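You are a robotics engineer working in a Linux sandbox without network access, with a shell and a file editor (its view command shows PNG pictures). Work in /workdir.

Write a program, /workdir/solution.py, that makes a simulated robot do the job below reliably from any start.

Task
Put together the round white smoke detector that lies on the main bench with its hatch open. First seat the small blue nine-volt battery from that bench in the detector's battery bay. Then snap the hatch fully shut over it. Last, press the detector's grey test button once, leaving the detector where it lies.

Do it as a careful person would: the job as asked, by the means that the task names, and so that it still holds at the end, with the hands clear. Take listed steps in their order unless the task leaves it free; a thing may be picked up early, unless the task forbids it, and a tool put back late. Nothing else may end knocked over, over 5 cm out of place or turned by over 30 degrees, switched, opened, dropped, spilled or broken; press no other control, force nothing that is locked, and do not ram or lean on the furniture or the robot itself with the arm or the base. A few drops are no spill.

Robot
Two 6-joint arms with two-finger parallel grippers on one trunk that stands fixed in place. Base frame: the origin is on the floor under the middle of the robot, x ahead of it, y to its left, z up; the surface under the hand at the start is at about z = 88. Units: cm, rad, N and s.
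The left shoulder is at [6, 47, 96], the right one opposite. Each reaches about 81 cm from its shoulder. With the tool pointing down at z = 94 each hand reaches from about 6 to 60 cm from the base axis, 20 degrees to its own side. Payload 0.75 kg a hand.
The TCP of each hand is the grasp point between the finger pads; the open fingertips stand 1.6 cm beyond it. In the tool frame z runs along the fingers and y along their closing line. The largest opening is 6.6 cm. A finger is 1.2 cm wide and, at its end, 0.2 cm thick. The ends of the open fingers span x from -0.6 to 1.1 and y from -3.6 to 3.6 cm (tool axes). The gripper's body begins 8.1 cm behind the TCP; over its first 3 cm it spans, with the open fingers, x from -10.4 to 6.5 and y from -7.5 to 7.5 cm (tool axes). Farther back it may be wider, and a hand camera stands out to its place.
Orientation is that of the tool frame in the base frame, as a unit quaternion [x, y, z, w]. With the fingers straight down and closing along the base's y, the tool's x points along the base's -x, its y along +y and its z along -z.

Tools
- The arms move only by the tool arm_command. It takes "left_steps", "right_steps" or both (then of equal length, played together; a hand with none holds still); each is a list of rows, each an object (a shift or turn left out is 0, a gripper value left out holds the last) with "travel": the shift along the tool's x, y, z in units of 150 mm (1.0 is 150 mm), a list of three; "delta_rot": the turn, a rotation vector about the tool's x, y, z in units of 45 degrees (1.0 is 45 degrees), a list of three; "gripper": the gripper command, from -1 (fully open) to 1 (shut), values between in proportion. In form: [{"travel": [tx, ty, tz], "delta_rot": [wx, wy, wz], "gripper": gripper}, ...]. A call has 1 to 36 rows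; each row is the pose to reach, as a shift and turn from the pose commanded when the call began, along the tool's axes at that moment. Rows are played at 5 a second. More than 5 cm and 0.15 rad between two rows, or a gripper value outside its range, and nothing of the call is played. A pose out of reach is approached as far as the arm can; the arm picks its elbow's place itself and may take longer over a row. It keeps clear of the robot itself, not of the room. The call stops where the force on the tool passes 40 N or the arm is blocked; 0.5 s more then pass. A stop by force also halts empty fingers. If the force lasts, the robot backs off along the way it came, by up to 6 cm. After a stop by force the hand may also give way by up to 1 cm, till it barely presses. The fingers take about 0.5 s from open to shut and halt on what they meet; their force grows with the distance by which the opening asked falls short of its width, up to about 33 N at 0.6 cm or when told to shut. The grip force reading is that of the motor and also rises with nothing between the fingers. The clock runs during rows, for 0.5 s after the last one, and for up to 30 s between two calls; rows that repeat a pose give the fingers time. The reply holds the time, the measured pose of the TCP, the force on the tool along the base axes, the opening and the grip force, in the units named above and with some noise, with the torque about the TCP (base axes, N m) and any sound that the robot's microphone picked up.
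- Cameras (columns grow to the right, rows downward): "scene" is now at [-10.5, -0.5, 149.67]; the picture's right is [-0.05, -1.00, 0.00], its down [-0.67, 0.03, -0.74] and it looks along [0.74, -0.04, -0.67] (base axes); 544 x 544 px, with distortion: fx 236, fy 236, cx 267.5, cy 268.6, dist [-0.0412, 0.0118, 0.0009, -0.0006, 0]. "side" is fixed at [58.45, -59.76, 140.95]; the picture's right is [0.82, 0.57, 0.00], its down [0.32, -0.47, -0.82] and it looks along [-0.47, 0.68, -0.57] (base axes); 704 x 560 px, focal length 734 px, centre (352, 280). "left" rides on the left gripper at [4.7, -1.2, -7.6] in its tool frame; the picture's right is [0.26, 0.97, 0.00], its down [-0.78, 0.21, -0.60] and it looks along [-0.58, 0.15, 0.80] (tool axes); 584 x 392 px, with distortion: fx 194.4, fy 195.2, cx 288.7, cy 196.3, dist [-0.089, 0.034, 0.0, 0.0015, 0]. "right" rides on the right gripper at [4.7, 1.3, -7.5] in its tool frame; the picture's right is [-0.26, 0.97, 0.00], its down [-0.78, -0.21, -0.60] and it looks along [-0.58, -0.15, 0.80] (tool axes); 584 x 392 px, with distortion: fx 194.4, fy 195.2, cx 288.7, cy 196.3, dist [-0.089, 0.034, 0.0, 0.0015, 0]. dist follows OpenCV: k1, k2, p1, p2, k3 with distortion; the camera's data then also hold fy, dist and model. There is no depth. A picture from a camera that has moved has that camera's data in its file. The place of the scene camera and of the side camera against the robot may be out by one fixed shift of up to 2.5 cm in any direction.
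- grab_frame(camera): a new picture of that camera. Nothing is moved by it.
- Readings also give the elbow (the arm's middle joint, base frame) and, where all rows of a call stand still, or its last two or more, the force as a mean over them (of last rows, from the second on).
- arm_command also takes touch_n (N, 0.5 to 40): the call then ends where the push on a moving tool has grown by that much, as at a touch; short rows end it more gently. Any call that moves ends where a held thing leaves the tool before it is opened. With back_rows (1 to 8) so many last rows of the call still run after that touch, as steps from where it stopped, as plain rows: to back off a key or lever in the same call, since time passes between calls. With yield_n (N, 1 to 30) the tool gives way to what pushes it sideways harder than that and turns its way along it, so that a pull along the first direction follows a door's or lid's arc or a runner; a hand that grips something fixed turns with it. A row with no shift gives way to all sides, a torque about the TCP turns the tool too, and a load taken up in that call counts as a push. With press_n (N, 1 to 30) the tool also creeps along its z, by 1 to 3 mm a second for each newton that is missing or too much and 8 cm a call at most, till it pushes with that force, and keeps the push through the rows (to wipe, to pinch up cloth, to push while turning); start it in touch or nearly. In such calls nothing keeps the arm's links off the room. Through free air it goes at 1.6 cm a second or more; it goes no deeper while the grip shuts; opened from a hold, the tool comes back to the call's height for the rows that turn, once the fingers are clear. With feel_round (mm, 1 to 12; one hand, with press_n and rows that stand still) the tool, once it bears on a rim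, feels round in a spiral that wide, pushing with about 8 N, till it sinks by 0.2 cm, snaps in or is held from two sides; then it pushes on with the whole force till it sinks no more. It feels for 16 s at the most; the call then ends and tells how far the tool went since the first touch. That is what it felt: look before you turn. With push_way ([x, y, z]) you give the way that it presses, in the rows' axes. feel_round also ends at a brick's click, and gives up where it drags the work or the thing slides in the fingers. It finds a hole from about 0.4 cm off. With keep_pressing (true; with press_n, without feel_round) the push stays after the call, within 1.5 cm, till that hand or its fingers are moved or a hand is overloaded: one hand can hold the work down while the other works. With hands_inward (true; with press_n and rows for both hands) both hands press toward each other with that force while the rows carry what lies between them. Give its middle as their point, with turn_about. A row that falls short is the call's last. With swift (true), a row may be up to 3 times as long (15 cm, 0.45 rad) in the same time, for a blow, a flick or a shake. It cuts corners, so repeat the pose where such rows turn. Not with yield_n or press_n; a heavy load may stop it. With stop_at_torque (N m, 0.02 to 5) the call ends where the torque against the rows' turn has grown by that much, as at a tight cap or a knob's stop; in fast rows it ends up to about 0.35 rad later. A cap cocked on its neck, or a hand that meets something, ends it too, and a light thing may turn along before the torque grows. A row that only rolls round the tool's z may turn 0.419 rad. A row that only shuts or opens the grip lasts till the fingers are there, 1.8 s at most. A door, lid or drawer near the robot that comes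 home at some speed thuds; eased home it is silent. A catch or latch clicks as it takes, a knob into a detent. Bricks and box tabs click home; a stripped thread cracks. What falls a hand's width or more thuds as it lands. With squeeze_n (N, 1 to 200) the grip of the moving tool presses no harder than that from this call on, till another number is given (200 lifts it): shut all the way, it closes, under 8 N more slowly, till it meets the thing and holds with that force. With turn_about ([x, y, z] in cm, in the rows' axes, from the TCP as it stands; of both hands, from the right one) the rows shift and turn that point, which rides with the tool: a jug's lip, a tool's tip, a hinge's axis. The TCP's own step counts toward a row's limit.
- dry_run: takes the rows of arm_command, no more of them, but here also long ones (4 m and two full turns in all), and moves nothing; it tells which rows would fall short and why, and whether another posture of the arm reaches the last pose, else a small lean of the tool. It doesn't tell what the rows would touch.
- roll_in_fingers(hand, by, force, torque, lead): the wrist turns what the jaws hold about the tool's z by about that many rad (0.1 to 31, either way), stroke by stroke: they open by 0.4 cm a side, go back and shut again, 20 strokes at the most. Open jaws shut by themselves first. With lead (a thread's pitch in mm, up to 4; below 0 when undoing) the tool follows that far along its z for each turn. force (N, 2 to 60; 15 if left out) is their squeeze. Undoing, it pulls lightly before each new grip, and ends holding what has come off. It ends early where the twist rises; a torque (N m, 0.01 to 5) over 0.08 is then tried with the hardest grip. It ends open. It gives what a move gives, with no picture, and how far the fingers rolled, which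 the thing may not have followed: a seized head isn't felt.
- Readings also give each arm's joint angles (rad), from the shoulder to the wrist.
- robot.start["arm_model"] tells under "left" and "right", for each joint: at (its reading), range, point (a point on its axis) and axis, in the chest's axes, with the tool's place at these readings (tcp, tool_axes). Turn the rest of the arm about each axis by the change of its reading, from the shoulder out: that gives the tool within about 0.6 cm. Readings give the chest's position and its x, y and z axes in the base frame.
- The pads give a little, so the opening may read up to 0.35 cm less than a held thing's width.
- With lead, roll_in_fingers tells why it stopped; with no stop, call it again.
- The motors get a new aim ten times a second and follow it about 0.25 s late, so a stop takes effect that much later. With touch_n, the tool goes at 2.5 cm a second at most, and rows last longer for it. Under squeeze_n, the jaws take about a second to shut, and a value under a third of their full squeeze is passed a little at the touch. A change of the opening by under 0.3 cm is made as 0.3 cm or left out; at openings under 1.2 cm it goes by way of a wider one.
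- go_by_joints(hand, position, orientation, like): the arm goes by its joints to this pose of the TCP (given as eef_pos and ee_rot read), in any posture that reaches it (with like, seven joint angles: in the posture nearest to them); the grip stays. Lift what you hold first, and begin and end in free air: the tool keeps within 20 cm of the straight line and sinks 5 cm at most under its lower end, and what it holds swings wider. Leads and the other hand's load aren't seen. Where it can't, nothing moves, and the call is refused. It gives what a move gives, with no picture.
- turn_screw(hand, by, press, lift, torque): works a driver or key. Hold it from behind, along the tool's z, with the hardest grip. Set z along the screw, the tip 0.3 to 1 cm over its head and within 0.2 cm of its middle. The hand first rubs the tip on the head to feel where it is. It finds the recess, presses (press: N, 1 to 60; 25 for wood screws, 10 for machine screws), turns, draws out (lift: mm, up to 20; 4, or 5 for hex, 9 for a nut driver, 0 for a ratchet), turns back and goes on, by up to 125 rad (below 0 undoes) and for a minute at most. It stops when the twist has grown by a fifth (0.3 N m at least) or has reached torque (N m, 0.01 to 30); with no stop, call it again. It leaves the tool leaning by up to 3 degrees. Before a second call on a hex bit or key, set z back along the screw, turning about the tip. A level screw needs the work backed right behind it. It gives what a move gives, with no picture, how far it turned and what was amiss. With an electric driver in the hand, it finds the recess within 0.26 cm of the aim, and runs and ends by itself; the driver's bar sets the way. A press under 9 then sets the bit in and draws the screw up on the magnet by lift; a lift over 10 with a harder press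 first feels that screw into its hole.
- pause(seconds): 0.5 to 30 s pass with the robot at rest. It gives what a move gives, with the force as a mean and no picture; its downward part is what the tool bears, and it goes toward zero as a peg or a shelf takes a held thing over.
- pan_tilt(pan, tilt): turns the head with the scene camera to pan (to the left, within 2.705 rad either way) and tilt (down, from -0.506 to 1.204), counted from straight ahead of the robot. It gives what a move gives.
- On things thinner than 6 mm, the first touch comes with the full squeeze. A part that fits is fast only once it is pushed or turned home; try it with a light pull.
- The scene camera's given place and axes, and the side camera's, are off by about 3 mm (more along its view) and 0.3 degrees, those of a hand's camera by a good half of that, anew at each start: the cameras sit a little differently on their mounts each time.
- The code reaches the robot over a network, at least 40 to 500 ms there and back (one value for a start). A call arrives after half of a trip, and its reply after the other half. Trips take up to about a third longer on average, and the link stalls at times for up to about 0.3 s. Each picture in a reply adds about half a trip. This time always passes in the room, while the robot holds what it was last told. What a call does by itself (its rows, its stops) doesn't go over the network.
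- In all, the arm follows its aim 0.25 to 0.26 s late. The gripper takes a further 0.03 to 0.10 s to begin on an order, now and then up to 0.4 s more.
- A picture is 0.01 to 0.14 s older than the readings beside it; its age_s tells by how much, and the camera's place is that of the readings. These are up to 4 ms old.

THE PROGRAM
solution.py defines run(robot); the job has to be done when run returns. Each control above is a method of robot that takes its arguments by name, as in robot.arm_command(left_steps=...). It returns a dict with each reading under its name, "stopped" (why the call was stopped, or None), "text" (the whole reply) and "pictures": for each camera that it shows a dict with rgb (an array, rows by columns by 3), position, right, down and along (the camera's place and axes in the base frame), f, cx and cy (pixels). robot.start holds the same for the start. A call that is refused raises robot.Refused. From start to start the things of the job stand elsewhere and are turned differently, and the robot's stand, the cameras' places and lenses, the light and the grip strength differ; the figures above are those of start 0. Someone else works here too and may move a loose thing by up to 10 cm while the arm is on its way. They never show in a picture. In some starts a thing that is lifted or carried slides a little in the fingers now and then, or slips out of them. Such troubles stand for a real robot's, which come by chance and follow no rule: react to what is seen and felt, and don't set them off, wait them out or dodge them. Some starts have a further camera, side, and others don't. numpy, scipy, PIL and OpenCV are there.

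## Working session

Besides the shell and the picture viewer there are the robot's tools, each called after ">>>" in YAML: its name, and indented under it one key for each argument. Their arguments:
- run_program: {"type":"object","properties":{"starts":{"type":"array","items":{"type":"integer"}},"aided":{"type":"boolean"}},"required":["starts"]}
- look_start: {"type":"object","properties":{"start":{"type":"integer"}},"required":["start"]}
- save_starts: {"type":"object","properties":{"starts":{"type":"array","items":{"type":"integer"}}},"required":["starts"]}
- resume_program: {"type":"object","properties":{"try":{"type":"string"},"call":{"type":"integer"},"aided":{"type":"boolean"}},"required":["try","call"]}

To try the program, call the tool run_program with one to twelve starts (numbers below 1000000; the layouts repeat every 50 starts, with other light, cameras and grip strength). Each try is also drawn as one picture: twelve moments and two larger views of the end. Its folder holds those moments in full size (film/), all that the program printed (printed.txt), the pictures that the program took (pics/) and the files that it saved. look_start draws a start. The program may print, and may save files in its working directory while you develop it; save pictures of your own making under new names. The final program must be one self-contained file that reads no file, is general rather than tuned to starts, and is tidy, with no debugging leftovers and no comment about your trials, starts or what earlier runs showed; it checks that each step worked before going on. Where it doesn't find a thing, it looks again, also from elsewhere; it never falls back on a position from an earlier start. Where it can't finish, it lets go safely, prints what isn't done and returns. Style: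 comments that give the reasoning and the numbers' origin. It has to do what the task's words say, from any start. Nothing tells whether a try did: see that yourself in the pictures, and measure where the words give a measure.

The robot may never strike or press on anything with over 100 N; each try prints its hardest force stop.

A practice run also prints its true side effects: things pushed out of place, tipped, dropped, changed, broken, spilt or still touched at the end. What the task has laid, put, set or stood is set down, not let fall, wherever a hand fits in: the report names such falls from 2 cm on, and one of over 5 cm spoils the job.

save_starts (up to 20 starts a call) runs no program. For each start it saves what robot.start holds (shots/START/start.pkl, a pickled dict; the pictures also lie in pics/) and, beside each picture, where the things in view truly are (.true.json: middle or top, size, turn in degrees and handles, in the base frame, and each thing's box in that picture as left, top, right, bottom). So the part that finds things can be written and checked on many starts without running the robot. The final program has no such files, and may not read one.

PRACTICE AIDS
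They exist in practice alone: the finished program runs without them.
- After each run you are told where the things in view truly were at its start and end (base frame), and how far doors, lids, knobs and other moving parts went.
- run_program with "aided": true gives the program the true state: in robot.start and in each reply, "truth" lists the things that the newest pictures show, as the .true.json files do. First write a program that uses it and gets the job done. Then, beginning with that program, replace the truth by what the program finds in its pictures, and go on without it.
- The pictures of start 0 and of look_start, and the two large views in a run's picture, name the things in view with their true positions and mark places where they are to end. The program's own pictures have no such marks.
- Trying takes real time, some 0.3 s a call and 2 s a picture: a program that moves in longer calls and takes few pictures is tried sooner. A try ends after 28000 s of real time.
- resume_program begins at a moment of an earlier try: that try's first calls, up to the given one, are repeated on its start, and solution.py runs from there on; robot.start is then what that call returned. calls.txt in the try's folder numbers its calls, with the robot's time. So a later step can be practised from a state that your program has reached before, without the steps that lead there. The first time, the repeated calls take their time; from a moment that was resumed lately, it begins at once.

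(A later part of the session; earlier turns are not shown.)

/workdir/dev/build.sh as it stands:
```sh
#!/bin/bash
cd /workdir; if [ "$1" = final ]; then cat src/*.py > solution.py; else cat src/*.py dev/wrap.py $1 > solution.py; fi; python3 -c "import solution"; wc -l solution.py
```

```bash
cd /workdir && dev/build.sh final && wc -l solution.py && python3 dev/lint.py; md5sum solution.py; ls runs | tail -5
```

```text
1618 solution.py
1618 solution.py
unused ['_', 'run']
battery_top {'eye'}
battery_print {'eye'}
battery_face {'eye'}
disc_edges {'eye'}
   no doc __init__ 8
   no doc __init__ 8
   no doc __init__ 14
   no doc __init__ 15
   no doc __init__ 8
   no doc __init__ 11
581 119
2ae655d74ce1582c76040362136954ba  solution.py
036_start132
036_start134
036_start137
036_start138
036_start139
```

```bash
cd /workdir && sed -n 1,420p solution.py
```

```text
"""Put a smoke detector together: seat its battery, snap its hatch shut, press its test button.

The head's camera is out by centimetres and the arms' readings by millimetres and degrees,
while the bay is only 4 mm wider than the battery. So the head only says where to look.
A hand's camera then fits the known shapes of the detector and the battery to its picture,
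and the hand is steered by where they lie against its own fingertips.

Each step is checked, by a picture or by the click that it makes. If the battery has been
moved or has slipped, the hand lets go, finds the things afresh and takes the step up again.

The file runs from the general to the particular: poses, fitting shapes to pictures, the
shapes, finding them, the arms, and the job. Units are cm, N and s.
"""

import contextlib
import copy
import functools
import itertools

import cv2
import numpy as np
from scipy.spatial import ConvexHull
from scipy.spatial.transform import Rotation as Rot

inv = np.linalg.inv
norm = np.linalg.norm
UP = np.array([0.0, 0.0, 1.0])


class Trouble(Exception):
    """A step did not work out, but may on another try; the text says what was seen or felt."""


class Impasse(Exception):
    """A step did not work out, and trying again would not help."""


# ---------------------------------------------------------------------------
# Poses, as 4 x 4 matrices, and solids
# ---------------------------------------------------------------------------

def pose(position=(0, 0, 0), rotvec=(0, 0, 0)):
    T = np.eye(4)
    T[:3, :3] = Rot.from_rotvec(rotvec).as_matrix()
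    T[:3, 3] = position
    return T


def flat(x, y, z, yaw=0.0):
    """A level pose."""
    return pose((x, y, z), (0, 0, yaw))


def shifted(T, by):
    return pose(by) @ T


def turned(T, R):
    """T with its axes turned by the rotation matrix R, and its place kept."""
    T = T.copy()
    T[:3, :3] = R @ T[:3, :3]
    return T


def tipping(a, b):
    """The rotation matrix that takes the unit vector a to b, which is near it."""
    return Rot.from_rotvec(np.cross(a, b)).as_matrix()


def apply(T, points):
    return np.asarray(points, float) @ T[:3, :3].T + T[:3, 3]


def rotvec_of(T):
    return Rot.from_matrix(T[:3, :3]).as_rotvec()


def yaw_of(T):
    return np.arctan2(T[1, 0], T[0, 0])


def lean_of(T):
    """Degrees between a pose's z and the vertical."""
    return np.degrees(np.arccos(np.clip(T[2, 2], -1, 1)))


def levelled(T, z):
    return flat(T[0, 3], T[1, 3], z, yaw_of(T))


def differs(A, B, cm, degrees):
    """Whether two poses are farther apart than that."""
    return norm(A[:3, 3] - B[:3, 3]) > cm or np.degrees(norm(rotvec_of(inv(A) @ B))) > degrees


def unit(v):
    return v / np.maximum(norm(v, axis=-1, keepdims=True), 1e-9)


def wrapped(angle):
    return (angle + np.pi) % (2 * np.pi) - np.pi


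def circle(x, y, z, radius, count=24):
    angles = np.linspace(0, 2 * np.pi, count + 1)
    return np.column_stack([x + radius * np.cos(angles), y + radius * np.sin(angles), np.full(count + 1, z)])


def box(xs, ys, zs):
    return np.array([(x, y, z) for x in xs for y in ys for z in zs], float)


def rounded(xs, ys, zs, radius):
    """The corners of a box with rounded edges."""
    core = box(*[(low + radius, high - radius) for low, high in (xs, ys, zs)])
    return (core[:, None] + radius * unit(box(*[(-1, 0, 1)] * 3))).reshape(-1, 3)


class Solid:
    """A convex body."""

    def __init__(self, corners, planes=None):
        self.corners = corners
        self.planes = np.unique(ConvexHull(corners).equations.round(6), axis=0) if planes is None else planes

    def moved(self, T):
        return Solid(apply(T, self.corners), self.planes @ inv(T))

    def distance(self, points):
        """How far points lie outside it, at the least."""
        return (points @ self.planes[:, :3].T + self.planes[:, 3]).max(-1)

    def outline(self, eye):
        """Its closed silhouette, anticlockwise as seen from eye."""
        rays = self.corners - eye
        along = unit(rays.mean(0))
        across = unit(np.cross(along, (0.6, 0.8, 0.01)))
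        seen = rays @ np.column_stack([across, np.cross(across, along)]) / (rays @ along)[:, None]
        order = ConvexHull(seen).vertices
        return self.corners[np.r_[order, order[0]]]

    def hides(self, points, eye):
        """Which points lie behind it, by more than the 0.25 cm that its own edges may."""
        rays = points - eye
        rate = rays @ self.planes[:, :3].T
        cut = -(self.planes @ np.r_[eye, 1]) / np.where(np.abs(rate) < 1e-9, 1e-9, rate)
        enter, leave = np.where(rate < 0, cut, 0).max(1), np.where(rate < 0, 1, cut).min(1)
        return enter < np.minimum(leave, 1 - 0.25 / norm(rays, axis=1))


def hidden(points, eye, solids):
    return np.any([np.zeros(len(points), bool)] + [solid.hides(points, eye) for solid in solids], axis=0)


# ---------------------------------------------------------------------------
# Seeing: the edges of a shape are laid over a picture and pulled onto the
# picture's edges. As the shape's size is known, that also gives its distance.
# ---------------------------------------------------------------------------

# Kinds of edge, as weights on four measures taken across it in log brightness: grey step,
# its size, step towards blue, and ridge. They are scaled so that a clear edge scores 1.
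# 'Inside' is the left of an edge's direction, as the camera sees it.
DARK_INSIDE = (-12, 0, 0, 0)
BLACK_INSIDE = (-3, 0, 0, 0)
BLUE_INSIDE = (0, 0, 8, 0)
WHITE_INSIDE = (0, 0, 20, 0)
ANY_EDGE = (0, 10, 10, 0)
DARK_LINE = (0, 0, 0, -16)
BRIGHT_LINE = (0, 0, 0, 30)


def edges(path, kind, width=0.0, step=0.3):
    """Samples along a line of points: rows of place, direction, kind and line width."""
    path, rows = np.asarray(path, float), []
    for a, b in zip(path, path[1:]):
        count = round(norm(b - a) / step)
        rows += [np.r_[a + (b - a) * (i + 0.5) / count, unit(b - a), kind, width] for i in range(count)]
    return np.reshape(rows, (-1, 11))


def camera_pose(picture):
    axes = np.column_stack([picture['right'], picture['down'], picture['along']])
    return pose(picture['position'], Rot.from_matrix(axes).as_rotvec())


class View:
    """A picture taken from the pose T, with the solids known to stand in its way."""

    def __init__(self, picture, T, solids=()):
        self.T, self.eye, self.solids = T, T[:3, 3], list(solids)
        self.focal = np.array([picture['f'], picture.get('fy', picture['f'])])
        self.centre = np.array([picture['cx'], picture['cy']])
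        self.dist = np.array(picture.get('dist', np.zeros(5)), float)
        self.size = np.array(picture['rgb'].shape[1::-1])
        # In log brightness, a shadow or a colour cast leaves the steps as they are.
        light = np.log(cv2.GaussianBlur(picture['rgb'].astype(np.float32), (0, 0), 0.6) + 20)
        self.layers = np.dstack([light.mean(2), light[..., 2] - light[..., 0]])

    def behind(self, solids, T):
        """The same view, with these solids at the pose T in its way as well."""
        view = copy.copy(self)
        view.solids = self.solids + [solid.moved(T) for solid in solids]
        return view

    def pixels(self, points):
        """Where points of the room show in the picture, by OpenCV's lens model."""
        local = (points - self.eye) @ self.T[:3, :3]
        x, y = np.moveaxis(np.clip(local[..., :2] / np.maximum(local[..., 2:], 0.1), -3, 3), -1, 0)
        k1, k2, p1, p2, k3 = self.dist
        r = x * x + y * y
        radial = 1 + r * (k1 + r * (k2 + r * k3))
        bent = np.stack([x * radial + 2 * p1 * x * y + p2 * (r + 2 * x * x),
                         y * radial + 2 * p2 * x * y + p1 * (r + 2 * y * y)], -1)
        return bent * self.focal + self.centre

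    def on_plane(self, pixels, z):
        """Where the rays through these pixels meet the level z."""
        bent = ((pixels - self.centre) / self.focal).reshape(-1, 1, 2)
        rays = np.insert(cv2.undistortPoints(bent, np.eye(3), self.dist)[:, 0], 2, 1, axis=1) @ self.T[:3, :3].T
        return self.eye + rays * ((z - self.eye[2]) / np.minimum(rays[:, 2], -1e-3))[:, None]

    def shows(self, points):
        pixels = self.pixels(points)
        inside = ((pixels > 4) & (pixels < self.size - 5)).all(-1)
        return inside & ~hidden(points, self.eye, self.solids)

    def colours(self, pixels):
        """Greyness and blueness at a two-dimensional array of pixels."""
        return cv2.remap(self.layers, pixels.astype(np.float32), None, cv2.INTER_LINEAR,
                         borderMode=cv2.BORDER_REPLICATE)

    def project(self, T, marks):
        """The marks' places in the room, and their places, directions and normals in the picture."""
        points, ways = apply(T, marks[:, :3]), marks[:, 3:6] @ T[:3, :3].T
        at = self.pixels(points)
        along = unit(self.pixels(points + 0.02 * ways) - at)
        return points, at, along, along[:, ::-1] * (1, -1)

    def match(self, T, marks, reach):
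        """For each mark: its normal in the picture, where its edge is, and how clear that is."""
        points, at, along, normal = self.project(T, marks)
        half = np.maximum(marks[:, 10] * self.focal[0] / norm(points - self.eye, axis=1), 1.3)
        offsets = np.arange(-reach - 0.5, reach + 0.6, 0.5)

        def profile(side):
            line = at[:, None] + normal[:, None] * (offsets + side * half[:, None])[..., None]
            return np.mean([self.colours(line + k * along[:, None]) for k in (-1, 0, 1)], axis=0)

        outside, middle, inside = profile(-1), profile(0), profile(1)
        step, ridge = inside - outside, middle - (inside + outside) / 2
        measures = np.stack([step[..., 0], np.abs(step[..., 0]), step[..., 1], ridge[..., 0]], -1)
        response = np.einsum('nsk,nk->ns', measures, marks[:, 6:10])
        before, here, after = response[:, :-2], response[:, 1:-1], response[:, 2:]
        peak = (here > before) & (here >= after)
        # An edge farther off has to be much stronger than a near one to count.
        strength = np.maximum(here, 0) * peak
        best = np.argmax(np.log1p(strength) * (1 - 0.6 * (offsets[1:-1] / reach) ** 2), axis=1)
        pick = np.arange(len(marks)), best
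        bend = np.minimum((before - 2 * here + after)[pick], -1e-6)
        offset = offsets[best + 1] + 0.25 * np.clip((before - after)[pick] / bend, -1, 1)
        return normal, at + normal * offset[:, None], np.tanh(strength[pick])

    def visible(self, shape, T):
        """A shape's marks that are in sight, and not on an edge that is seen end on."""
        eye = apply(inv(T), self.eye)
        marks = shape(eye)
        across = np.abs((unit(marks[:, :3] - eye) * marks[:, 3:6]).sum(1)) < 0.9
        return marks[across & self.shows(apply(T, marks[:, :3]))]

    def score(self, shape, T, reach=1.0):
        """The share of a shape's visible edges that the picture bears out."""
        marks = self.visible(shape, T)
        return self.match(T, marks, reach)[2].sum() / max(len(marks), 30) if len(marks) else 0.0

    def search(self, shape, T, span, count):
        """T, shifted by up to span cm to the best few places for a fit to begin at."""
        marks = shape(apply(inv(T), self.eye))
        marks = marks[marks[:, 9] == 0][::2]
        points, _, _, normal = self.project(T, marks)
        shifts = box(*[np.linspace(-span, span, 13)] * 3)
        at = self.pixels(points + shifts[:, None])
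        # Colours are compared a grid step apart, so that no edge falls between two shifts.
        apart = np.maximum(span / 12 * self.focal[0] / norm(points - self.eye, axis=1), 1.5)
        inside, outside = (np.float32(at + side * normal * apart[:, None]) for side in (1, -1))
        grey, blue = np.moveaxis(self.colours(inside) - self.colours(outside), -1, 0)
        clear = np.tanh(np.maximum(grey * marks[:, 6] + np.abs(grey) * marks[:, 7] + blue * marks[:, 8], 0))
        free = self.free()
        seen = cv2.remap(free, inside, None, cv2.INTER_NEAREST) & cv2.remap(free, outside, None, cv2.INTER_NEAREST)
        votes = ((clear - 0.5) * seen).sum(1)
        best = []
        for _ in range(count):
            best.append(shifts[np.argmax(votes)])
            votes[norm(shifts - best[-1], axis=1) < span / 3] = -np.inf
        return [shifted(T, shift) for shift in best]

    def free(self):
        """Which pixels no solid covers."""
        free = np.ones(self.size[::-1], np.uint8)
        for solid in self.solids:
            outline = edges(solid.outline(self.eye), ANY_EDGE, step=0.1)[:, :3]
            cv2.fillPoly(free, [self.pixels(outline).round().astype(np.int32)], 0)
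        return free

    def fit(self, shape, T, spread, reaches, expected=None):
        """Pull a shape from the pose T onto the picture, looking so many pixels far in turn.

        spread says how far the pose may be from the expected one: in cm along, and in
        degrees about, that pose's own axes.
        """
        expected = T if expected is None else expected
        stiffness = 1 / np.r_[spread[:3], np.radians(spread[3:])] ** 2
        nudges = [pose(d[:3], d[3:]) for d in 1e-4 * np.eye(6)]
        for reach in reaches:
            marks = self.visible(shape, T)
            if len(marks) < 12:
                break
            normal, found, clear = self.match(T, marks, reach)

            def misses(T):
                return ((self.pixels(apply(T, marks[:, :3])) - found) * normal).sum(1)

            J = np.column_stack([(misses(T @ nudge) - misses(T)) / 1e-4 for nudge in nudges])
            for tolerance in np.array([1.0, 0.5, 0.3, 0.3]) * reach:
                miss, off = misses(T), inv(expected) @ T
                # Neighbouring marks err together, so each counts as good to 1 px at best.
                weight = clear ** 2 / (1 + (miss / tolerance) ** 2) ** 2 / max(1.0, reach / 3) ** 2
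                step = -np.linalg.solve(J.T * weight @ J + np.diag(stiffness),
                                        J.T * weight @ miss + stiffness * np.r_[off[:3, 3], rotvec_of(off)])
                T = T @ pose(step[:3], step[3:])
        return T


# ---------------------------------------------------------------------------
# The shapes, as measured in close-ups. Each is a function of the eye's place.
# ---------------------------------------------------------------------------

def finger_edges(gap):
    """The three straight edges that each fingertip shows its own camera; tool frame."""
    path = np.array([(1.51, 1.71, -1.9), (0.85, 0.03, 1.6), (-0.18, 0.03, 1.6), (-1.29, 0.33, -1.4)])
    path[:, 1] += gap / 2
    return np.vstack([edges((path * (1, side, 1))[::side], BLACK_INSIDE, step=0.15) for side in (1, -1)])


@functools.cache
def finger_solids(gap):
    """Both fingers with 0.1 cm to spare; tool frame."""
    corners = np.array([(0.95, -0.07, 1.7), (0.95, 0.2, 1.7), (-0.3, -0.07, 1.7), (2.9, 0.3, -5.5),
                        (2.9, 2.6, -5.5), (2.2, 3.0, -5.5), (-3.6, 0.8, -7.1), (-3.6, 3.4, -7.1)])
    corners[:, 1] += gap / 2
    return [Solid(corners * (1, side, 1)) for side in (1, -1)]


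# The gripper's body, from its data, and the camera on it; tool frame.
HAND_BODY = [Solid(box((-10.4, 6.5), (-7.5, 7.5), (-20, -8.1))), Solid(box((2, 9), (-4.5, 4.5), (-14, -6)))]

# The battery: origin in its middle, x towards the studs, z through the label.
BATTERY = np.array([4.85, 2.6, 1.7])
BATTERY_BODY = Solid(rounded((-2.45, 2.22), (-1.32, 1.32), (-0.85, 0.85), 0.17))
BATTERY_TOP = edges(box((-2.45, 2.22), (-1.32, 1.32), [0.7])[[0, 2, 3, 1, 0]], BLUE_INSIDE, step=0.15)
BATTERY_BOX = Solid(box((-2.5, 2.5), (-1.4, 1.4), (-0.9, 0.9)))


def battery_label():
    """The middle lines of the label's strokes: '9 V' over 'ALKALINE'."""
    top, base = -0.37, -0.89
    thin = [[(x + side * 0.235, base - 0.04), (x + side * 0.05, top - 0.04)]
            for x in (-1.89, -0.28) for side in (-1, 1)]
    thin += [[(x, top), (x, base), (x + 0.34, base)] for x in (-1.49, 0.1)]
    thin += [[(x, top), (x, base)] for x in (-1.03, 0.59)]
    thin += [[(0.82, base), (0.82, top), (1.21, base), (1.21, top)],
             [(1.83, top), (1.44, top), (1.44, base), (1.83, base)]]
    bold = [circle(-0.93, 0.68, 0, 0.29, 10)[:, :2],
            [(-0.6, 0.49), (-0.65, 0.18), (-0.85, -0.02), (-1.13, 0.01)],
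            [(0.15, 0.98), (0.44, 0.1)], [(0.65, 0.1), (0.93, 0.98)]]
    return np.vstack([edges(np.insert(np.array(stroke), 2, 0.86, axis=1), BRIGHT_LINE, width, 0.15)
                      for strokes, width in ((thin, 0.08), (bold, 0.14)) for stroke in strokes])


LABEL = battery_label()
# A 0.05 cm grid over the label, and where it has ink.
FACE = np.insert(np.dstack(np.meshgrid(np.arange(-2.15, 2.0, 0.05), np.arange(-1.1, 1.15, 0.05))), 2, 0.86, axis=2)
INK = (norm(FACE[:, :, None] - LABEL[:, :3], axis=-1) < 0.04 + LABEL[:, 10] / 2).any(-1).astype(np.float32)


def battery_outline(eye):
    """The top is blue; the sides, lit only by the bench, are just dark."""
    sides = edges(BATTERY_BODY.outline(eye), BLACK_INSIDE, step=0.2)
    return np.vstack([BATTERY_TOP, sides[sides[:, 2] < 0.3]])


def battery_top(eye):
    return BATTERY_TOP


def battery_print(eye):
    return LABEL


def battery_face(eye):
    return np.vstack([BATTERY_TOP, LABEL])


# The detector: origin under its middle, x towards the contact springs, y towards the button.
RADIUS, DECK = 7.0, 1.3                          # the round base, and the height of its top
RIM = 3.6                                        # height of the bay's walls
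BAY_X, BAY_Y = (-2.45, 3.3), (-3.5, -0.5)
SEAT = flat(-0.03, -2.0, 2.05)                   # the seated battery
HINGE = np.array([0.0, 0.3, 3.7])
HATCH_OPEN = 105.0
BUTTON = np.array([-1.0, 3.0, 4.7])              # middle of its top
LAMP = np.array([-3.55, 2.85, 4.05])

HOUSING = Solid(rounded((-4.6, 4.6), (0.4, 4.7), (0, 4.0), 0.6))
KNOB = Solid(np.vstack([circle(*BUTTON[:2], z, 1.1, 16)[1:] for z in (4.0, 4.65)]))
VENT = Solid(box((-4.0, 4.0), (4.9, 5.3), (2.0, 3.23)))
WALLS = [Solid(box(xs, ys, (DECK, RIM))) for xs, ys in (
    ((-4.16, BAY_X[0]), (-4.94, 0.3)), ((BAY_X[1], 4.16), (-4.94, 0.3)),
    (BAY_X, (-4.94, BAY_Y[0])), (BAY_X, (BAY_Y[1], 0.3)))]
# The hatch, seen from its hinge when shut.
PLATE = Solid(box((-4.19, 4.19), (-5.5, -0.06), (-0.17, -0.03)))
```

>>> run_program:
  starts: [142,143,147,153,157,166,172,180,183,190,194,199]
  aided: false

```text
start 142: the program ran to its end; ended at 123 s after 61 calls; force stops 0; side effects: none; picture: runs/037_start142/film.png
truly, at the start (base frame, cm): nine-volt battery middle [35.1, -31.2, 88.8], turned 0.0 degrees; detector battery bay top [38.0, -0.1, 89.2], turned -90.0 degrees; battery hatch middle [41.1, 0.0, 94.8], turned to 105.0 degrees (shut 0.0, open 105.0); detector test button middle [43.0, 1.0, 92.2], slid to -0.0 (shut 0.0, open 0.4); battery contact springs middle [38.0, -2.5, 90.2], slid to -0.0 (shut 0.0, open 0.5); smoke detector middle [40.0, 0.0, 89.8], turned -90.0 degrees; filled trim board middle [60.0, -30.0, 88.9], turned -88.0 degrees; marked drawer front middle [64.0, 2.0, 90.1], turned -90.0 degrees
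truly, at the end (base frame, cm): nine-volt battery middle [37.9, -0.1, 90.0], turned -89.0 degrees; detector battery bay top [38.0, -0.3, 89.2], turned -89.0 degrees; battery hatch middle [37.0, -0.2, 91.6], turned to -0.0 degrees (shut 0.0, open 105.0); detector test button middle [42.9, 0.9, 92.2], slid to -0.0 (shut 0.0, open 0.4); filled trim board middle [60.0, -30.0, 88.9], turned -88.0 degrees; mitred return piece middle [57.0, -50.0, 88.9], turned -90.0 degrees; freshly filled sample board middle [35.0, -68.0, 88.9], turned -93.0 degrees; smoke detector middle [40.0, -0.1, 89.8], turned -89.0 degrees; mitred return piece middle [57.0, -57.5, 88.9], turned -85.0 degrees; freshly glued block middle [31.0, 74.0, 90.5], turned -88.0 degrees
truly, parts that move: battery hatch turns from 0 (shut) to 105 (open) degrees: 105 at the start, -0 to 105 on the way, -0 at the end; detector test button slides from 0 (shut) to 4 (open) mm: -0 at the start, -0 to 4 on the way, -0 at the end; battery contact springs slides from 0 (shut) to 5 (open) mm: -0 at the start, -0 to 0.8 on the way, 0.8 at the end; glue gun switch turns from -25 (shut) to 25 (open) degrees: -25 at the start, -25 to -25 on the way, -25 at the end; glue gun trigger slides from 0 (shut) to 9 (open) mm: -0 at the start, -0 to -0 on the way, -0 at the end
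Done: the battery is seated, the hatch is shut and the test button has been pressed.

start 143: the program ran to its end; ended at 123 s after 63 calls; force stops 0; side effects: none; picture: runs/037_start143/film.png
truly, at the start (base frame, cm): nine-volt battery middle [41.5, -4.9, 88.8], turned -9.0 degrees; detector battery bay top [33.0, 4.9, 89.2], turned -90.0 degrees; battery hatch middle [36.1, 5.0, 94.8], turned to 105.0 degrees (shut 0.0, open 105.0); detector test button middle [38.0, 6.0, 92.2], slid to -0.0 (shut 0.0, open 0.4); battery contact springs middle [33.0, 2.5, 90.2], slid to -0.0 (shut 0.0, open 0.5); smoke detector middle [35.0, 5.0, 89.8], turned -90.0 degrees; filled trim board middle [55.0, -25.0, 88.9], turned -88.0 degrees; marked drawer front middle [59.0, 7.0, 90.1], turned -90.0 degrees
truly, at the end (base frame, cm): nine-volt battery middle [33.2, 5.1, 90.0], turned -90.0 degrees; detector battery bay top [33.0, 5.0, 89.2], turned -90.0 degrees; battery hatch middle [32.0, 5.1, 91.6], turned to -0.0 degrees (shut 0.0, open 105.0); detector test button middle [38.0, 6.1, 92.2], slid to -0.0 (shut 0.0, open 0.4); smoke detector middle [35.0, 5.1, 89.8], turned -90.0 degrees; mitred return piece middle [52.0, -45.0, 88.9], turned -90.0 degrees; battery contact springs middle [33.0, 2.5, 90.2], slid to 0.08 (shut 0.0, open 0.5); freshly filled sample board middle [30.0, -63.0, 88.9], turned -93.0 degrees; filled trim board middle [55.0, -25.0, 88.9], turned -88.0 degrees; mitred return piece middle [52.0, -52.5, 88.9], turned -85.0 degrees; middle runner screw middle [59.0, 45.0, 91.0], slid to 0.0 (shut 0.0, open 1.4)
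truly, parts that move: battery hatch turns from 0 (shut) to 105 (open) degrees: 105 at the start, -0 to 105 on the way, -0 at the end; detector test button slides from 0 (shut) to 4 (open) mm: -0 at the start, -0 to 4 on the way, -0 at the end; battery contact springs slides from 0 (shut) to 5 (open) mm: -0 at the start, -0 to 1 on the way, 0.8 at the end; middle runner screw slides from 0 (shut) to 14 (open) mm: 0 at the start, 0 to 0 on the way, 0 at the end; glue gun switch turns from -25 (shut) to 25 (open) degrees: -25 at the start, -25 to -25 on the way, -25 at the end; glue gun trigger slides from 0 (shut) to 9 (open) mm: -0 at the start, -0 to -0 on the way, -0 at the end; right runner screw slides from 0 (shut) to 14 (open) mm: 14 at the start, 14 to 14 on the way, 14 at the end
Done: the battery is seated, the hatch is shut and the test button has been pressed.

start 147: the program ran to its end; ended at 134 s after 56 calls; force stops 0; side effects: none; picture: runs/037_start147/film.png
truly, at the start (base frame, cm): nine-volt battery middle [37.5, -18.8, 88.8], turned -76.0 degrees; detector battery bay top [38.0, 4.9, 89.2], turned -90.0 degrees; battery hatch middle [41.1, 5.0, 94.8], turned to 105.0 degrees (shut 0.0, open 105.0); detector test button middle [43.0, 6.0, 92.2], slid to -0.0 (shut 0.0, open 0.4); battery contact springs middle [38.0, 2.5, 90.2], slid to -0.0 (shut 0.0, open 0.5); smoke detector middle [40.0, 5.0, 89.8], turned -90.0 degrees; marked drawer front middle [64.0, 7.0, 90.1], turned -90.0 degrees; filled trim board middle [60.0, -25.0, 88.9], turned -88.0 degrees
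truly, at the end (base frame, cm): nine-volt battery middle [37.9, 5.3, 90.0], turned -90.0 degrees; detector battery bay top [38.1, 5.2, 89.2], turned -90.0 degrees; battery hatch middle [37.1, 5.3, 91.6], turned to -0.0 degrees (shut 0.0, open 105.0); detector test button middle [43.1, 6.3, 92.2], slid to -0.0 (shut 0.0, open 0.4); smoke detector middle [40.1, 5.3, 89.8], turned -90.0 degrees; freshly filled sample board middle [35.0, -63.0, 88.9], turned -93.0 degrees; battery contact springs middle [38.1, 2.7, 90.2], slid to 0.08 (shut 0.0, open 0.5); mitred return piece middle [57.0, -45.0, 88.9], turned -90.0 degrees; filled trim board middle [60.0, -25.0, 88.9], turned -88.0 degrees; mitred return piece middle [57.0, -52.5, 88.9], turned -85.0 degrees
truly, parts that move: battery hatch turns from 0 (shut) to 105 (open) degrees: 105 at the start, -0 to 105 on the way, -0 at the end; detector test button slides from 0 (shut) to 4 (open) mm: -0 at the start, -0 to 4 on the way, -0 at the end; battery contact springs slides from 0 (shut) to 5 (open) mm: -0 at the start, -0 to 0.8 on the way, 0.8 at the end; glue gun switch turns from -25 (shut) to 25 (open) degrees: -25 at the start, -25 to -25 on the way, -25 at the end; glue gun trigger slides from 0 (shut) to 9 (open) mm: -0 at the start, -0 to -0 on the way, -0 at the end
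Done: the battery is seated, the hatch is shut and the test button has been pressed.

start 153: the program ran to its end; ended at 126 s after 61 calls; force stops 0; side effects: none; picture: runs/037_start153/film.png
truly, at the start (base frame, cm): nine-volt battery middle [41.9, -18.9, 88.8], turned 9.0 degrees; detector battery bay top [38.0, 4.9, 89.2], turned -90.0 degrees; battery hatch middle [41.1, 5.0, 94.8], turned to 105.0 degrees (shut 0.0, open 105.0); battery contact springs middle [38.0, 2.5, 90.2], slid to -0.0 (shut 0.0, open 0.5); smoke detector middle [40.0, 5.0, 89.8], turned -90.0 degrees; marked drawer front middle [64.0, 7.0, 90.1], turned -90.0 degrees; filled trim board middle [60.0, -25.0, 88.9], turned -88.0 degrees
truly, at the end (base frame, cm): nine-volt battery middle [37.9, 4.8, 90.0], turned -90.0 degrees; detector battery bay top [37.9, 4.7, 89.2], turned -90.0 degrees; battery hatch middle [37.0, 4.7, 91.6], turned to -0.0 degrees (shut 0.0, open 105.0); detector test button middle [42.9, 5.8, 92.2], slid to -0.0 (shut 0.0, open 0.4); freshly filled sample board middle [35.0, -63.0, 88.9], turned -93.0 degrees; smoke detector middle [39.9, 4.8, 89.8], turned -90.0 degrees; battery contact springs middle [37.9, 2.1, 90.2], slid to 0.08 (shut 0.0, open 0.5); mitred return piece middle [57.0, -45.0, 88.9], turned -90.0 degrees; filled trim board middle [60.0, -25.0, 88.9], turned -88.0 degrees; mitred return piece middle [57.0, -52.5, 88.9], turned -85.0 degrees
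truly, parts that move: battery hatch turns from 0 (shut) to 105 (open) degrees: 105 at the start, 0 to 105 on the way, -0 at the end; battery contact springs slides from 0 (shut) to 5 (open) mm: -0 at the start, -0 to 0.8 on the way, 0.8 at the end; glue gun switch turns from -25 (shut) to 25 (open) degrees: -25 at the start, -25 to -25 on the way, -25 at the end; glue gun trigger slides from 0 (shut) to 9 (open) mm: -0 at the start, -0 to -0 on the way, -0 at the end; detector test button slides from 0 (shut) to 4 (open) mm: -0 at the start, -0 to 4 on the way, -0 at the end; middle runner screw slides from 0 (shut) to 14 (open) mm: 0 at the start, 0 to 0 on the way, 0 at the end
Trying again: the battery is not where it was.
Done: the battery is seated, the hatch is shut and the test button has been pressed.

start 157: the program ran to its end; ended at 201 s after 89 calls; force stops 0; side effects: none; picture: runs/037_start157/film.png
truly, at the start (base frame, cm): nine-volt battery middle [46.9, -12.6, 88.8], turned 93.0 degrees; detector battery bay top [43.0, 4.9, 89.2], turned -90.0 degrees; battery hatch middle [46.1, 5.0, 94.8], turned to 105.0 degrees (shut 0.0, open 105.0); detector test button middle [48.0, 6.0, 92.2], slid to -0.0 (shut 0.0, open 0.4); freshly filled sample board middle [40.0, -63.0, 88.9], turned -93.0 degrees; battery contact springs middle [43.0, 2.5, 90.2], slid to -0.0 (shut 0.0, open 0.5); smoke detector middle [45.0, 5.0, 89.8], turned -90.0 degrees; glued casing on backer middle [41.0, -90.0, 89.5], turned -88.0 degrees; glued casing on backer middle [52.0, -90.0, 89.5], turned -90.0 degrees; sleeved cable splice middle [65.0, -70.0, 88.5], turned 4.0 degrees; sleeved cable splice middle [65.0, -65.0, 88.5], turned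 0.0 degrees; mitred return piece middle [62.0, -52.5, 88.9], turned -85.0 degrees; brad strip middle [65.0, -79.0, 88.1], turned -90.0 degrees; brad strip middle [65.0, -86.5, 88.1], turned -87.0 degrees; mitred return piece middle [62.0, -45.0, 88.9], turned -90.0 degrees; brad strip middle [65.0, -94.0, 88.1], turned -84.0 degrees
truly, at the end (base frame, cm): nine-volt battery middle [43.1, 5.1, 90.0], turned -90.0 degrees; detector battery bay top [42.9, 5.0, 89.2], turned -90.0 degrees; battery hatch middle [41.9, 5.1, 91.6], turned to -0.0 degrees (shut 0.0, open 105.0); detector test button middle [47.9, 6.1, 92.2], slid to -0.0 (shut 0.0, open 0.4); freshly filled sample board middle [40.0, -63.0, 88.9], turned -93.0 degrees; smoke detector middle [44.9, 5.1, 89.8], turned -90.0 degrees; mitred return piece middle [62.0, -45.0, 88.9], turned -90.0 degrees
truly, parts that move: battery hatch turns from 0 (shut) to 105 (open) degrees: 105 at the start, -0 to 105 on the way, -0 at the end; detector test button slides from 0 (shut) to 4 (open) mm: -0 at the start, -0 to 4 on the way, -0 at the end; battery contact springs slides from 0 (shut) to 5 (open) mm: -0 at the start, -0 to 0.8 on the way, 0.8 at the end; glue gun switch turns from -25 (shut) to 25 (open) degrees: -25 at the start, -25 to -25 on the way, -25 at the end; glue gun trigger slides from 0 (shut) to 9 (open) mm: -0 at the start, -0 to -0 on the way, -0 at the end; right runner screw slides from 0 (shut) to 14 (open) mm: 14 at the start, 14 to 14 on the way, 14 at the end
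Trying again: the battery is not where it was.
Done: the battery is seated, the hatch is shut and the test button has been pressed.

start 166: the program ran to its end; ended at 161 s after 76 calls; force stops 0; side effects: none; picture: runs/037_start166/film.png
truly, at the start (base frame, cm): nine-volt battery middle [32.5, -5.7, 88.8], turned -174.0 degrees; detector battery bay top [43.0, 4.9, 89.2], turned -90.0 degrees; battery hatch middle [46.1, 5.0, 94.8], turned to 105.0 degrees (shut 0.0, open 105.0); battery contact springs middle [43.0, 2.5, 90.2], slid to -0.0 (shut 0.0, open 0.5); smoke detector middle [45.0, 5.0, 89.8], turned -90.0 degrees; marked drawer front middle [69.0, 7.0, 90.1], turned -90.0 degrees
truly, at the end (base frame, cm): nine-volt battery middle [42.8, 5.6, 90.0], turned -92.0 degrees; detector battery bay top [42.9, 5.5, 89.2], turned -92.0 degrees; battery hatch middle [42.0, 5.6, 91.6], turned to -0.0 degrees (shut 0.0, open 105.0); detector test button middle [47.9, 6.4, 92.2], slid to -0.0 (shut 0.0, open 0.4); freshly filled sample board middle [40.0, -63.0, 88.9], turned -93.0 degrees; smoke detector middle [44.9, 5.5, 89.8], turned -92.0 degrees; battery contact springs middle [42.8, 3.0, 90.2], slid to 0.08 (shut 0.0, open 0.5); mitred return piece middle [62.0, -45.0, 88.9], turned -90.0 degrees
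truly, parts that move: battery hatch turns from 0 (shut) to 105 (open) degrees: 105 at the start, -0 to 105 on the way, -0 at the end; battery contact springs slides from 0 (shut) to 5 (open) mm: -0 at the start, -0 to 0.8 on the way, 0.8 at the end; detector test button slides from 0 (shut) to 4 (open) mm: -0 at the start, -0 to 4 on the way, -0 at the end
Done: the battery is seated, the hatch is shut and the test button has been pressed.

start 172: the program ran to its end; ended at 274 s after 122 calls; force stops 0; side effects: none; picture: runs/037_start172/film.png
truly, at the start (base frame, cm): nine-volt battery middle [44.1, -12.6, 88.8], turned 91.0 degrees; detector battery bay top [43.0, 9.9, 89.2], turned -90.0 degrees; battery hatch middle [46.1, 10.0, 94.8], turned to 105.0 degrees (shut 0.0, open 105.0); detector test button middle [48.0, 11.0, 92.2], slid to -0.0 (shut 0.0, open 0.4); smoke detector middle [45.0, 10.0, 89.8], turned -90.0 degrees; marked drawer front middle [69.0, 12.0, 90.1], turned -90.0 degrees; filled trim board middle [65.0, -20.0, 88.9], turned -88.0 degrees
truly, at the end (base frame, cm): nine-volt battery middle [42.7, 10.6, 90.0], turned -92.0 degrees; detector battery bay top [42.8, 10.4, 89.2], turned -92.0 degrees; battery hatch middle [41.9, 10.6, 91.6], turned to -0.0 degrees (shut 0.0, open 105.0); detector test button middle [47.9, 11.3, 92.2], slid to -0.0 (shut 0.0, open 0.4); freshly filled sample board middle [40.0, -58.0, 88.9], turned -93.0 degrees; smoke detector middle [44.8, 10.5, 89.8], turned -92.0 degrees; mitred return piece middle [62.0, -40.0, 88.9], turned -90.0 degrees; mitred return piece middle [62.0, -47.5, 88.9], turned -85.0 degrees
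truly, parts that move: battery hatch turns from 0 (shut) to 105 (open) degrees: 105 at the start, -0 to 105 on the way, -0 at the end; detector test button slides from 0 (shut) to 4 (open) mm: -0 at the start, -0 to 4 on the way, -0 at the end; nailer safety nose slides from 0 (shut) to 6 (open) mm: -0 at the start, -0 to -0 on the way, -0 at the end; glue gun trigger slides from 0 (shut) to 9 (open) mm: -0 at the start, -0 to -0 on the way, -0 at the end; glue gun switch turns from -25 (shut) to 25 (open) degrees: -25 at the start, -25 to -25 on the way, -25 at the end; heat gun trigger slides from 0 (shut) to 7 (open) mm: -0 at the start, -0 to -0 on the way, -0 at the end; battery contact springs slides from 0 (shut) to 5 (open) mm: -0 at the start, -0 to 0.8 on the way, 0.8 at the end
Trying again: the battery is not where it was.
Done: the battery is seated, the hatch is shut and the test button has been pressed.

start 180: the program ran to its end; ended at 148 s after 61 calls; force stops 0; side effects: none; picture: runs/037_start180/film.png
truly, at the start (base frame, cm): nine-volt battery middle [51.3, -10.6, 88.8], turned -26.0 degrees; detector battery bay top [43.0, -0.1, 89.2], turned -90.0 degrees; battery hatch middle [46.1, 0.0, 94.8], turned to 105.0 degrees (shut 0.0, open 105.0); detector test button middle [48.0, 1.0, 92.2], slid to -0.0 (shut 0.0, open 0.4); battery contact springs middle [43.0, -2.5, 90.2], slid to -0.0 (shut 0.0, open 0.5); smoke detector middle [45.0, 0.0, 89.8], turned -90.0 degrees; filled trim board middle [65.0, -30.0, 88.9], turned -88.0 degrees
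truly, at the end (base frame, cm): nine-volt battery middle [42.7, -0.2, 90.0], turned -89.0 degrees; detector battery bay top [42.9, -0.4, 89.2], turned -89.0 degrees; battery hatch middle [41.9, -0.3, 91.6], turned to -0.0 degrees (shut 0.0, open 105.0); detector test button middle [47.9, 0.8, 92.2], slid to -0.0 (shut 0.0, open 0.4); battery contact springs middle [42.9, -2.9, 90.2], slid to 0.08 (shut 0.0, open 0.5); freshly filled sample board middle [40.0, -68.0, 88.9], turned -93.0 degrees; smoke detector middle [44.9, -0.2, 89.8], turned -89.0 degrees
truly, parts that move: battery hatch turns from 0 (shut) to 105 (open) degrees: 105 at the start, -0 to 105 on the way, -0 at the end; detector test button slides from 0 (shut) to 4 (open) mm: -0 at the start, -0 to 4 on the way, -0 at the end; battery contact springs slides from 0 (shut) to 5 (open) mm: -0 at the start, -0 to 0.8 on the way, 0.8 at the end; glue gun trigger slides from 0 (shut) to 9 (open) mm: -0 at the start, -0 to -0 on the way, -0 at the end; glue gun switch turns from -25 (shut) to 25 (open) degrees: -25 at the start, -25 to -25 on the way, -25 at the end
Done: the battery is seated, the hatch is shut and the test button has been pressed.

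start 183: the program ran to its end; ended at 122 s after 59 calls; force stops 0; side effects: none; picture: runs/037_start183/film.png
truly, at the start (base frame, cm): nine-volt battery middle [42.2, -8.0, 88.8], turned -123.0 degrees; detector battery bay top [43.0, 4.9, 89.2], turned -90.0 degrees; battery hatch middle [46.1, 5.0, 94.8], turned to 105.0 degrees (shut 0.0, open 105.0); detector test button middle [48.0, 6.0, 92.2], slid to -0.0 (shut 0.0, open 0.4); battery contact springs middle [43.0, 2.5, 90.2], slid to -0.0 (shut 0.0, open 0.5); smoke detector middle [45.0, 5.0, 89.8], turned -90.0 degrees
truly, at the end (base frame, cm): nine-volt battery middle [42.8, 5.1, 90.0], turned -90.0 degrees; detector battery bay top [43.0, 5.0, 89.2], turned -90.0 degrees; battery hatch middle [42.0, 5.1, 91.6], turned to -0.0 degrees (shut 0.0, open 105.0); detector test button middle [48.0, 6.1, 92.2], slid to -0.0 (shut 0.0, open 0.4); freshly filled sample board middle [40.0, -63.0, 88.9], turned -93.0 degrees; smoke detector middle [45.0, 5.1, 89.8], turned -90.0 degrees; battery contact springs middle [42.9, 2.5, 90.2], slid to 0.08 (shut 0.0, open 0.5); mitred return piece middle [62.0, -45.0, 88.9], turned -90.0 degrees
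truly, parts that move: battery hatch turns from 0 (shut) to 105 (open) degrees: 105 at the start, -0 to 105 on the way, -0 at the end; detector test button slides from 0 (shut) to 4 (open) mm: -0 at the start, -0 to 4 on the way, -0 at the end; battery contact springs slides from 0 (shut) to 5 (open) mm: -0 at the start, -0 to 0.8 on the way, 0.8 at the end
Done: the battery is seated, the hatch is shut and the test button has been pressed.

start 190: the program ran to its end; ended at 159 s after 73 calls; force stops 0; side effects: none; picture: runs/037_start190/film.png
truly, at the start (base frame, cm): nine-volt battery middle [28.9, -6.5, 88.8], turned -166.0 degrees; detector battery bay top [33.0, 4.9, 89.2], turned -90.0 degrees; battery hatch middle [36.1, 5.0, 94.8], turned to 105.0 degrees (shut 0.0, open 105.0); battery contact springs middle [33.0, 2.5, 90.2], slid to -0.0 (shut 0.0, open 0.5); smoke detector middle [35.0, 5.0, 89.8], turned -90.0 degrees; marked drawer front middle [59.0, 7.0, 90.1], turned -90.0 degrees; filled trim board middle [55.0, -25.0, 88.9], turned -88.0 degrees
truly, at the end (base frame, cm): nine-volt battery middle [32.8, 5.1, 90.0], turned -90.0 degrees; detector battery bay top [33.0, 5.0, 89.2], turned -90.0 degrees; battery hatch middle [32.0, 5.1, 91.6], turned to -0.0 degrees (shut 0.0, open 105.0); detector test button middle [38.0, 6.1, 92.2], slid to -0.0 (shut 0.0, open 0.4); smoke detector middle [35.0, 5.1, 89.8], turned -90.0 degrees; mitred return piece middle [52.0, -45.0, 88.9], turned -90.0 degrees; freshly filled sample board middle [30.0, -63.0, 88.9], turned -93.0 degrees; battery contact springs middle [33.0, 2.5, 90.2], slid to 0.08 (shut 0.0, open 0.5); filled trim board middle [55.0, -25.0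, 88.9], turned -88.0 degrees; mitred return piece middle [52.0, -52.5, 88.9], turned -85.0 degrees
truly, parts that move: battery hatch turns from 0 (shut) to 105 (open) degrees: 105 at the start, -0 to 105 on the way, -0 at the end; battery contact springs slides from 0 (shut) to 5 (open) mm: -0 at the start, -0 to 0.8 on the way, 0.8 at the end; glue gun switch turns from -25 (shut) to 25 (open) degrees: -25 at the start, -25 to -25 on the way, -25 at the end; glue gun trigger slides from 0 (shut) to 9 (open) mm: -0 at the start, -0 to -0 on the way, -0 at the end; detector test button slides from 0 (shut) to 4 (open) mm: -0 at the start, -0 to 4 on the way, -0 at the end; middle runner screw slides from 0 (shut) to 14 (open) mm: 0 at the start, 0 to 0 on the way, 0 at the end
Done: the battery is seated, the hatch is shut and the test button has been pressed.

start 194: the program ran to its end; ended at 164 s after 87 calls; force stops 0; side effects: none; picture: runs/037_start194/film.png
truly, at the start (base frame, cm): nine-volt battery middle [28.4, -11.6, 88.8], turned -52.0 degrees; detector battery bay top [33.0, 9.9, 89.2], turned -90.0 degrees; battery hatch middle [36.1, 10.0, 94.8], turned to 105.0 degrees (shut 0.0, open 105.0); detector test button middle [38.0, 11.0, 92.2], slid to -0.0 (shut 0.0, open 0.4); battery contact springs middle [33.0, 7.5, 90.2], slid to -0.0 (shut 0.0, open 0.5); smoke detector middle [35.0, 10.0, 89.8], turned -90.0 degrees; marked drawer front middle [59.0, 12.0, 90.1], turned -90.0 degrees; filled trim board middle [55.0, -20.0, 88.9], turned -88.0 degrees
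truly, at the end (base frame, cm): nine-volt battery middle [33.0, 10.0, 90.0], turned -90.0 degrees; detector battery bay top [33.1, 9.9, 89.2], turned -90.0 degrees; battery hatch middle [32.2, 9.9, 91.6], turned to -0.0 degrees (shut 0.0, open 105.0); detector test button middle [38.1, 11.0, 92.2], slid to -0.0 (shut 0.0, open 0.4); smoke detector middle [35.1, 10.0, 89.8], turned -90.0 degrees; freshly filled sample board middle [30.0, -58.0, 88.9], turned -93.0 degrees; mitred return piece middle [52.0, -40.0, 88.9], turned -90.0 degrees; mitred return piece middle [52.0, -47.5, 88.9], turned -85.0 degrees; filled trim board middle [55.0, -20.0, 88.9], turned -88.0 degrees; marked drawer front middle [59.0, 12.0, 90.1], turned -90.0 degrees
truly, parts that move: battery hatch turns from 0 (shut) to 105 (open) degrees: 105 at the start, -0 to 105 on the way, -0 at the end; detector test button slides from 0 (shut) to 4 (open) mm: -0 at the start, -0 to 4 on the way, -0 at the end; battery contact springs slides from 0 (shut) to 5 (open) mm: -0 at the start, -0 to 0.9 on the way, 0.8 at the end; glue gun switch turns from -25 (shut) to 25 (open) degrees: -25 at the start, -25 to -25 on the way, -25 at the end; right runner screw slides from 0 (shut) to 14 (open) mm: 14 at the start, 14 to 14 on the way, 14 at the end; middle runner screw slides from 0 (shut) to 14 (open) mm: 0 at the start, 0 to 0 on the way, 0 at the end
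Trying again: the battery has slipped from the fingers.
Done: the battery is seated, the hatch is shut and the test button has been pressed.

start 199: the program ran to its end; ended at 100 s after 50 calls; force stops 0; side effects: none; picture: runs/037_start199/film.png
truly, at the start (base frame, cm): nine-volt battery middle [26.9, -20.3, 88.8], turned 97.0 degrees; detector battery bay top [38.0, -0.1, 89.2], turned -90.0 degrees; battery hatch middle [41.1, 0.0, 94.8], turned to 105.0 degrees (shut 0.0, open 105.0); detector test button middle [43.0, 1.0, 92.2], slid to -0.0 (shut 0.0, open 0.4); battery contact springs middle [38.0, -2.5, 90.2], slid to -0.0 (shut 0.0, open 0.5); smoke detector middle [40.0, 0.0, 89.8], turned -90.0 degrees; filled trim board middle [60.0, -30.0, 88.9], turned -88.0 degrees; marked drawer front middle [64.0, 2.0, 90.1], turned -90.0 degrees
truly, at the end (base frame, cm): nine-volt battery middle [37.9, -0.2, 90.0], turned -90.0 degrees; detector battery bay top [37.9, -0.3, 89.2], turned -90.0 degrees; battery hatch middle [37.0, -0.2, 91.6], turned to -0.0 degrees (shut 0.0, open 105.0); detector test button middle [42.9, 0.9, 92.2], slid to -0.0 (shut 0.0, open 0.4); battery contact springs middle [38.0, -2.8, 90.2], slid to 0.08 (shut 0.0, open 0.5); smoke detector middle [39.9, -0.2, 89.8], turned -90.0 degrees; filled trim board middle [60.0, -30.0, 88.9], turned -88.0 degrees; freshly filled sample board middle [35.0, -68.0, 88.9], turned -93.0 degrees; mitred return piece middle [57.0, -50.0, 88.9], turned -90.0 degrees; right runner screw middle [64.0, 29.0, 89.6], slid to 1.4 (shut 0.0, open 1.4); mitred return piece middle [57.0, -57.5, 88.9], turned -85.0 degrees
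truly, parts that move: battery hatch turns from 0 (shut) to 105 (open) degrees: 105 at the start, -0 to 105 on the way, -0 at the end; detector test button slides from 0 (shut) to 4 (open) mm: -0 at the start, -0 to 4 on the way, -0 at the end; battery contact springs slides from 0 (shut) to 5 (open) mm: -0 at the start, -0 to 0.8 on the way, 0.8 at the end; right runner screw slides from 0 (shut) to 14 (open) mm: 14 at the start, 14 to 14 on the way, 14 at the end
Done: the battery is seated, the hatch is shut and the test button has been pressed.
```

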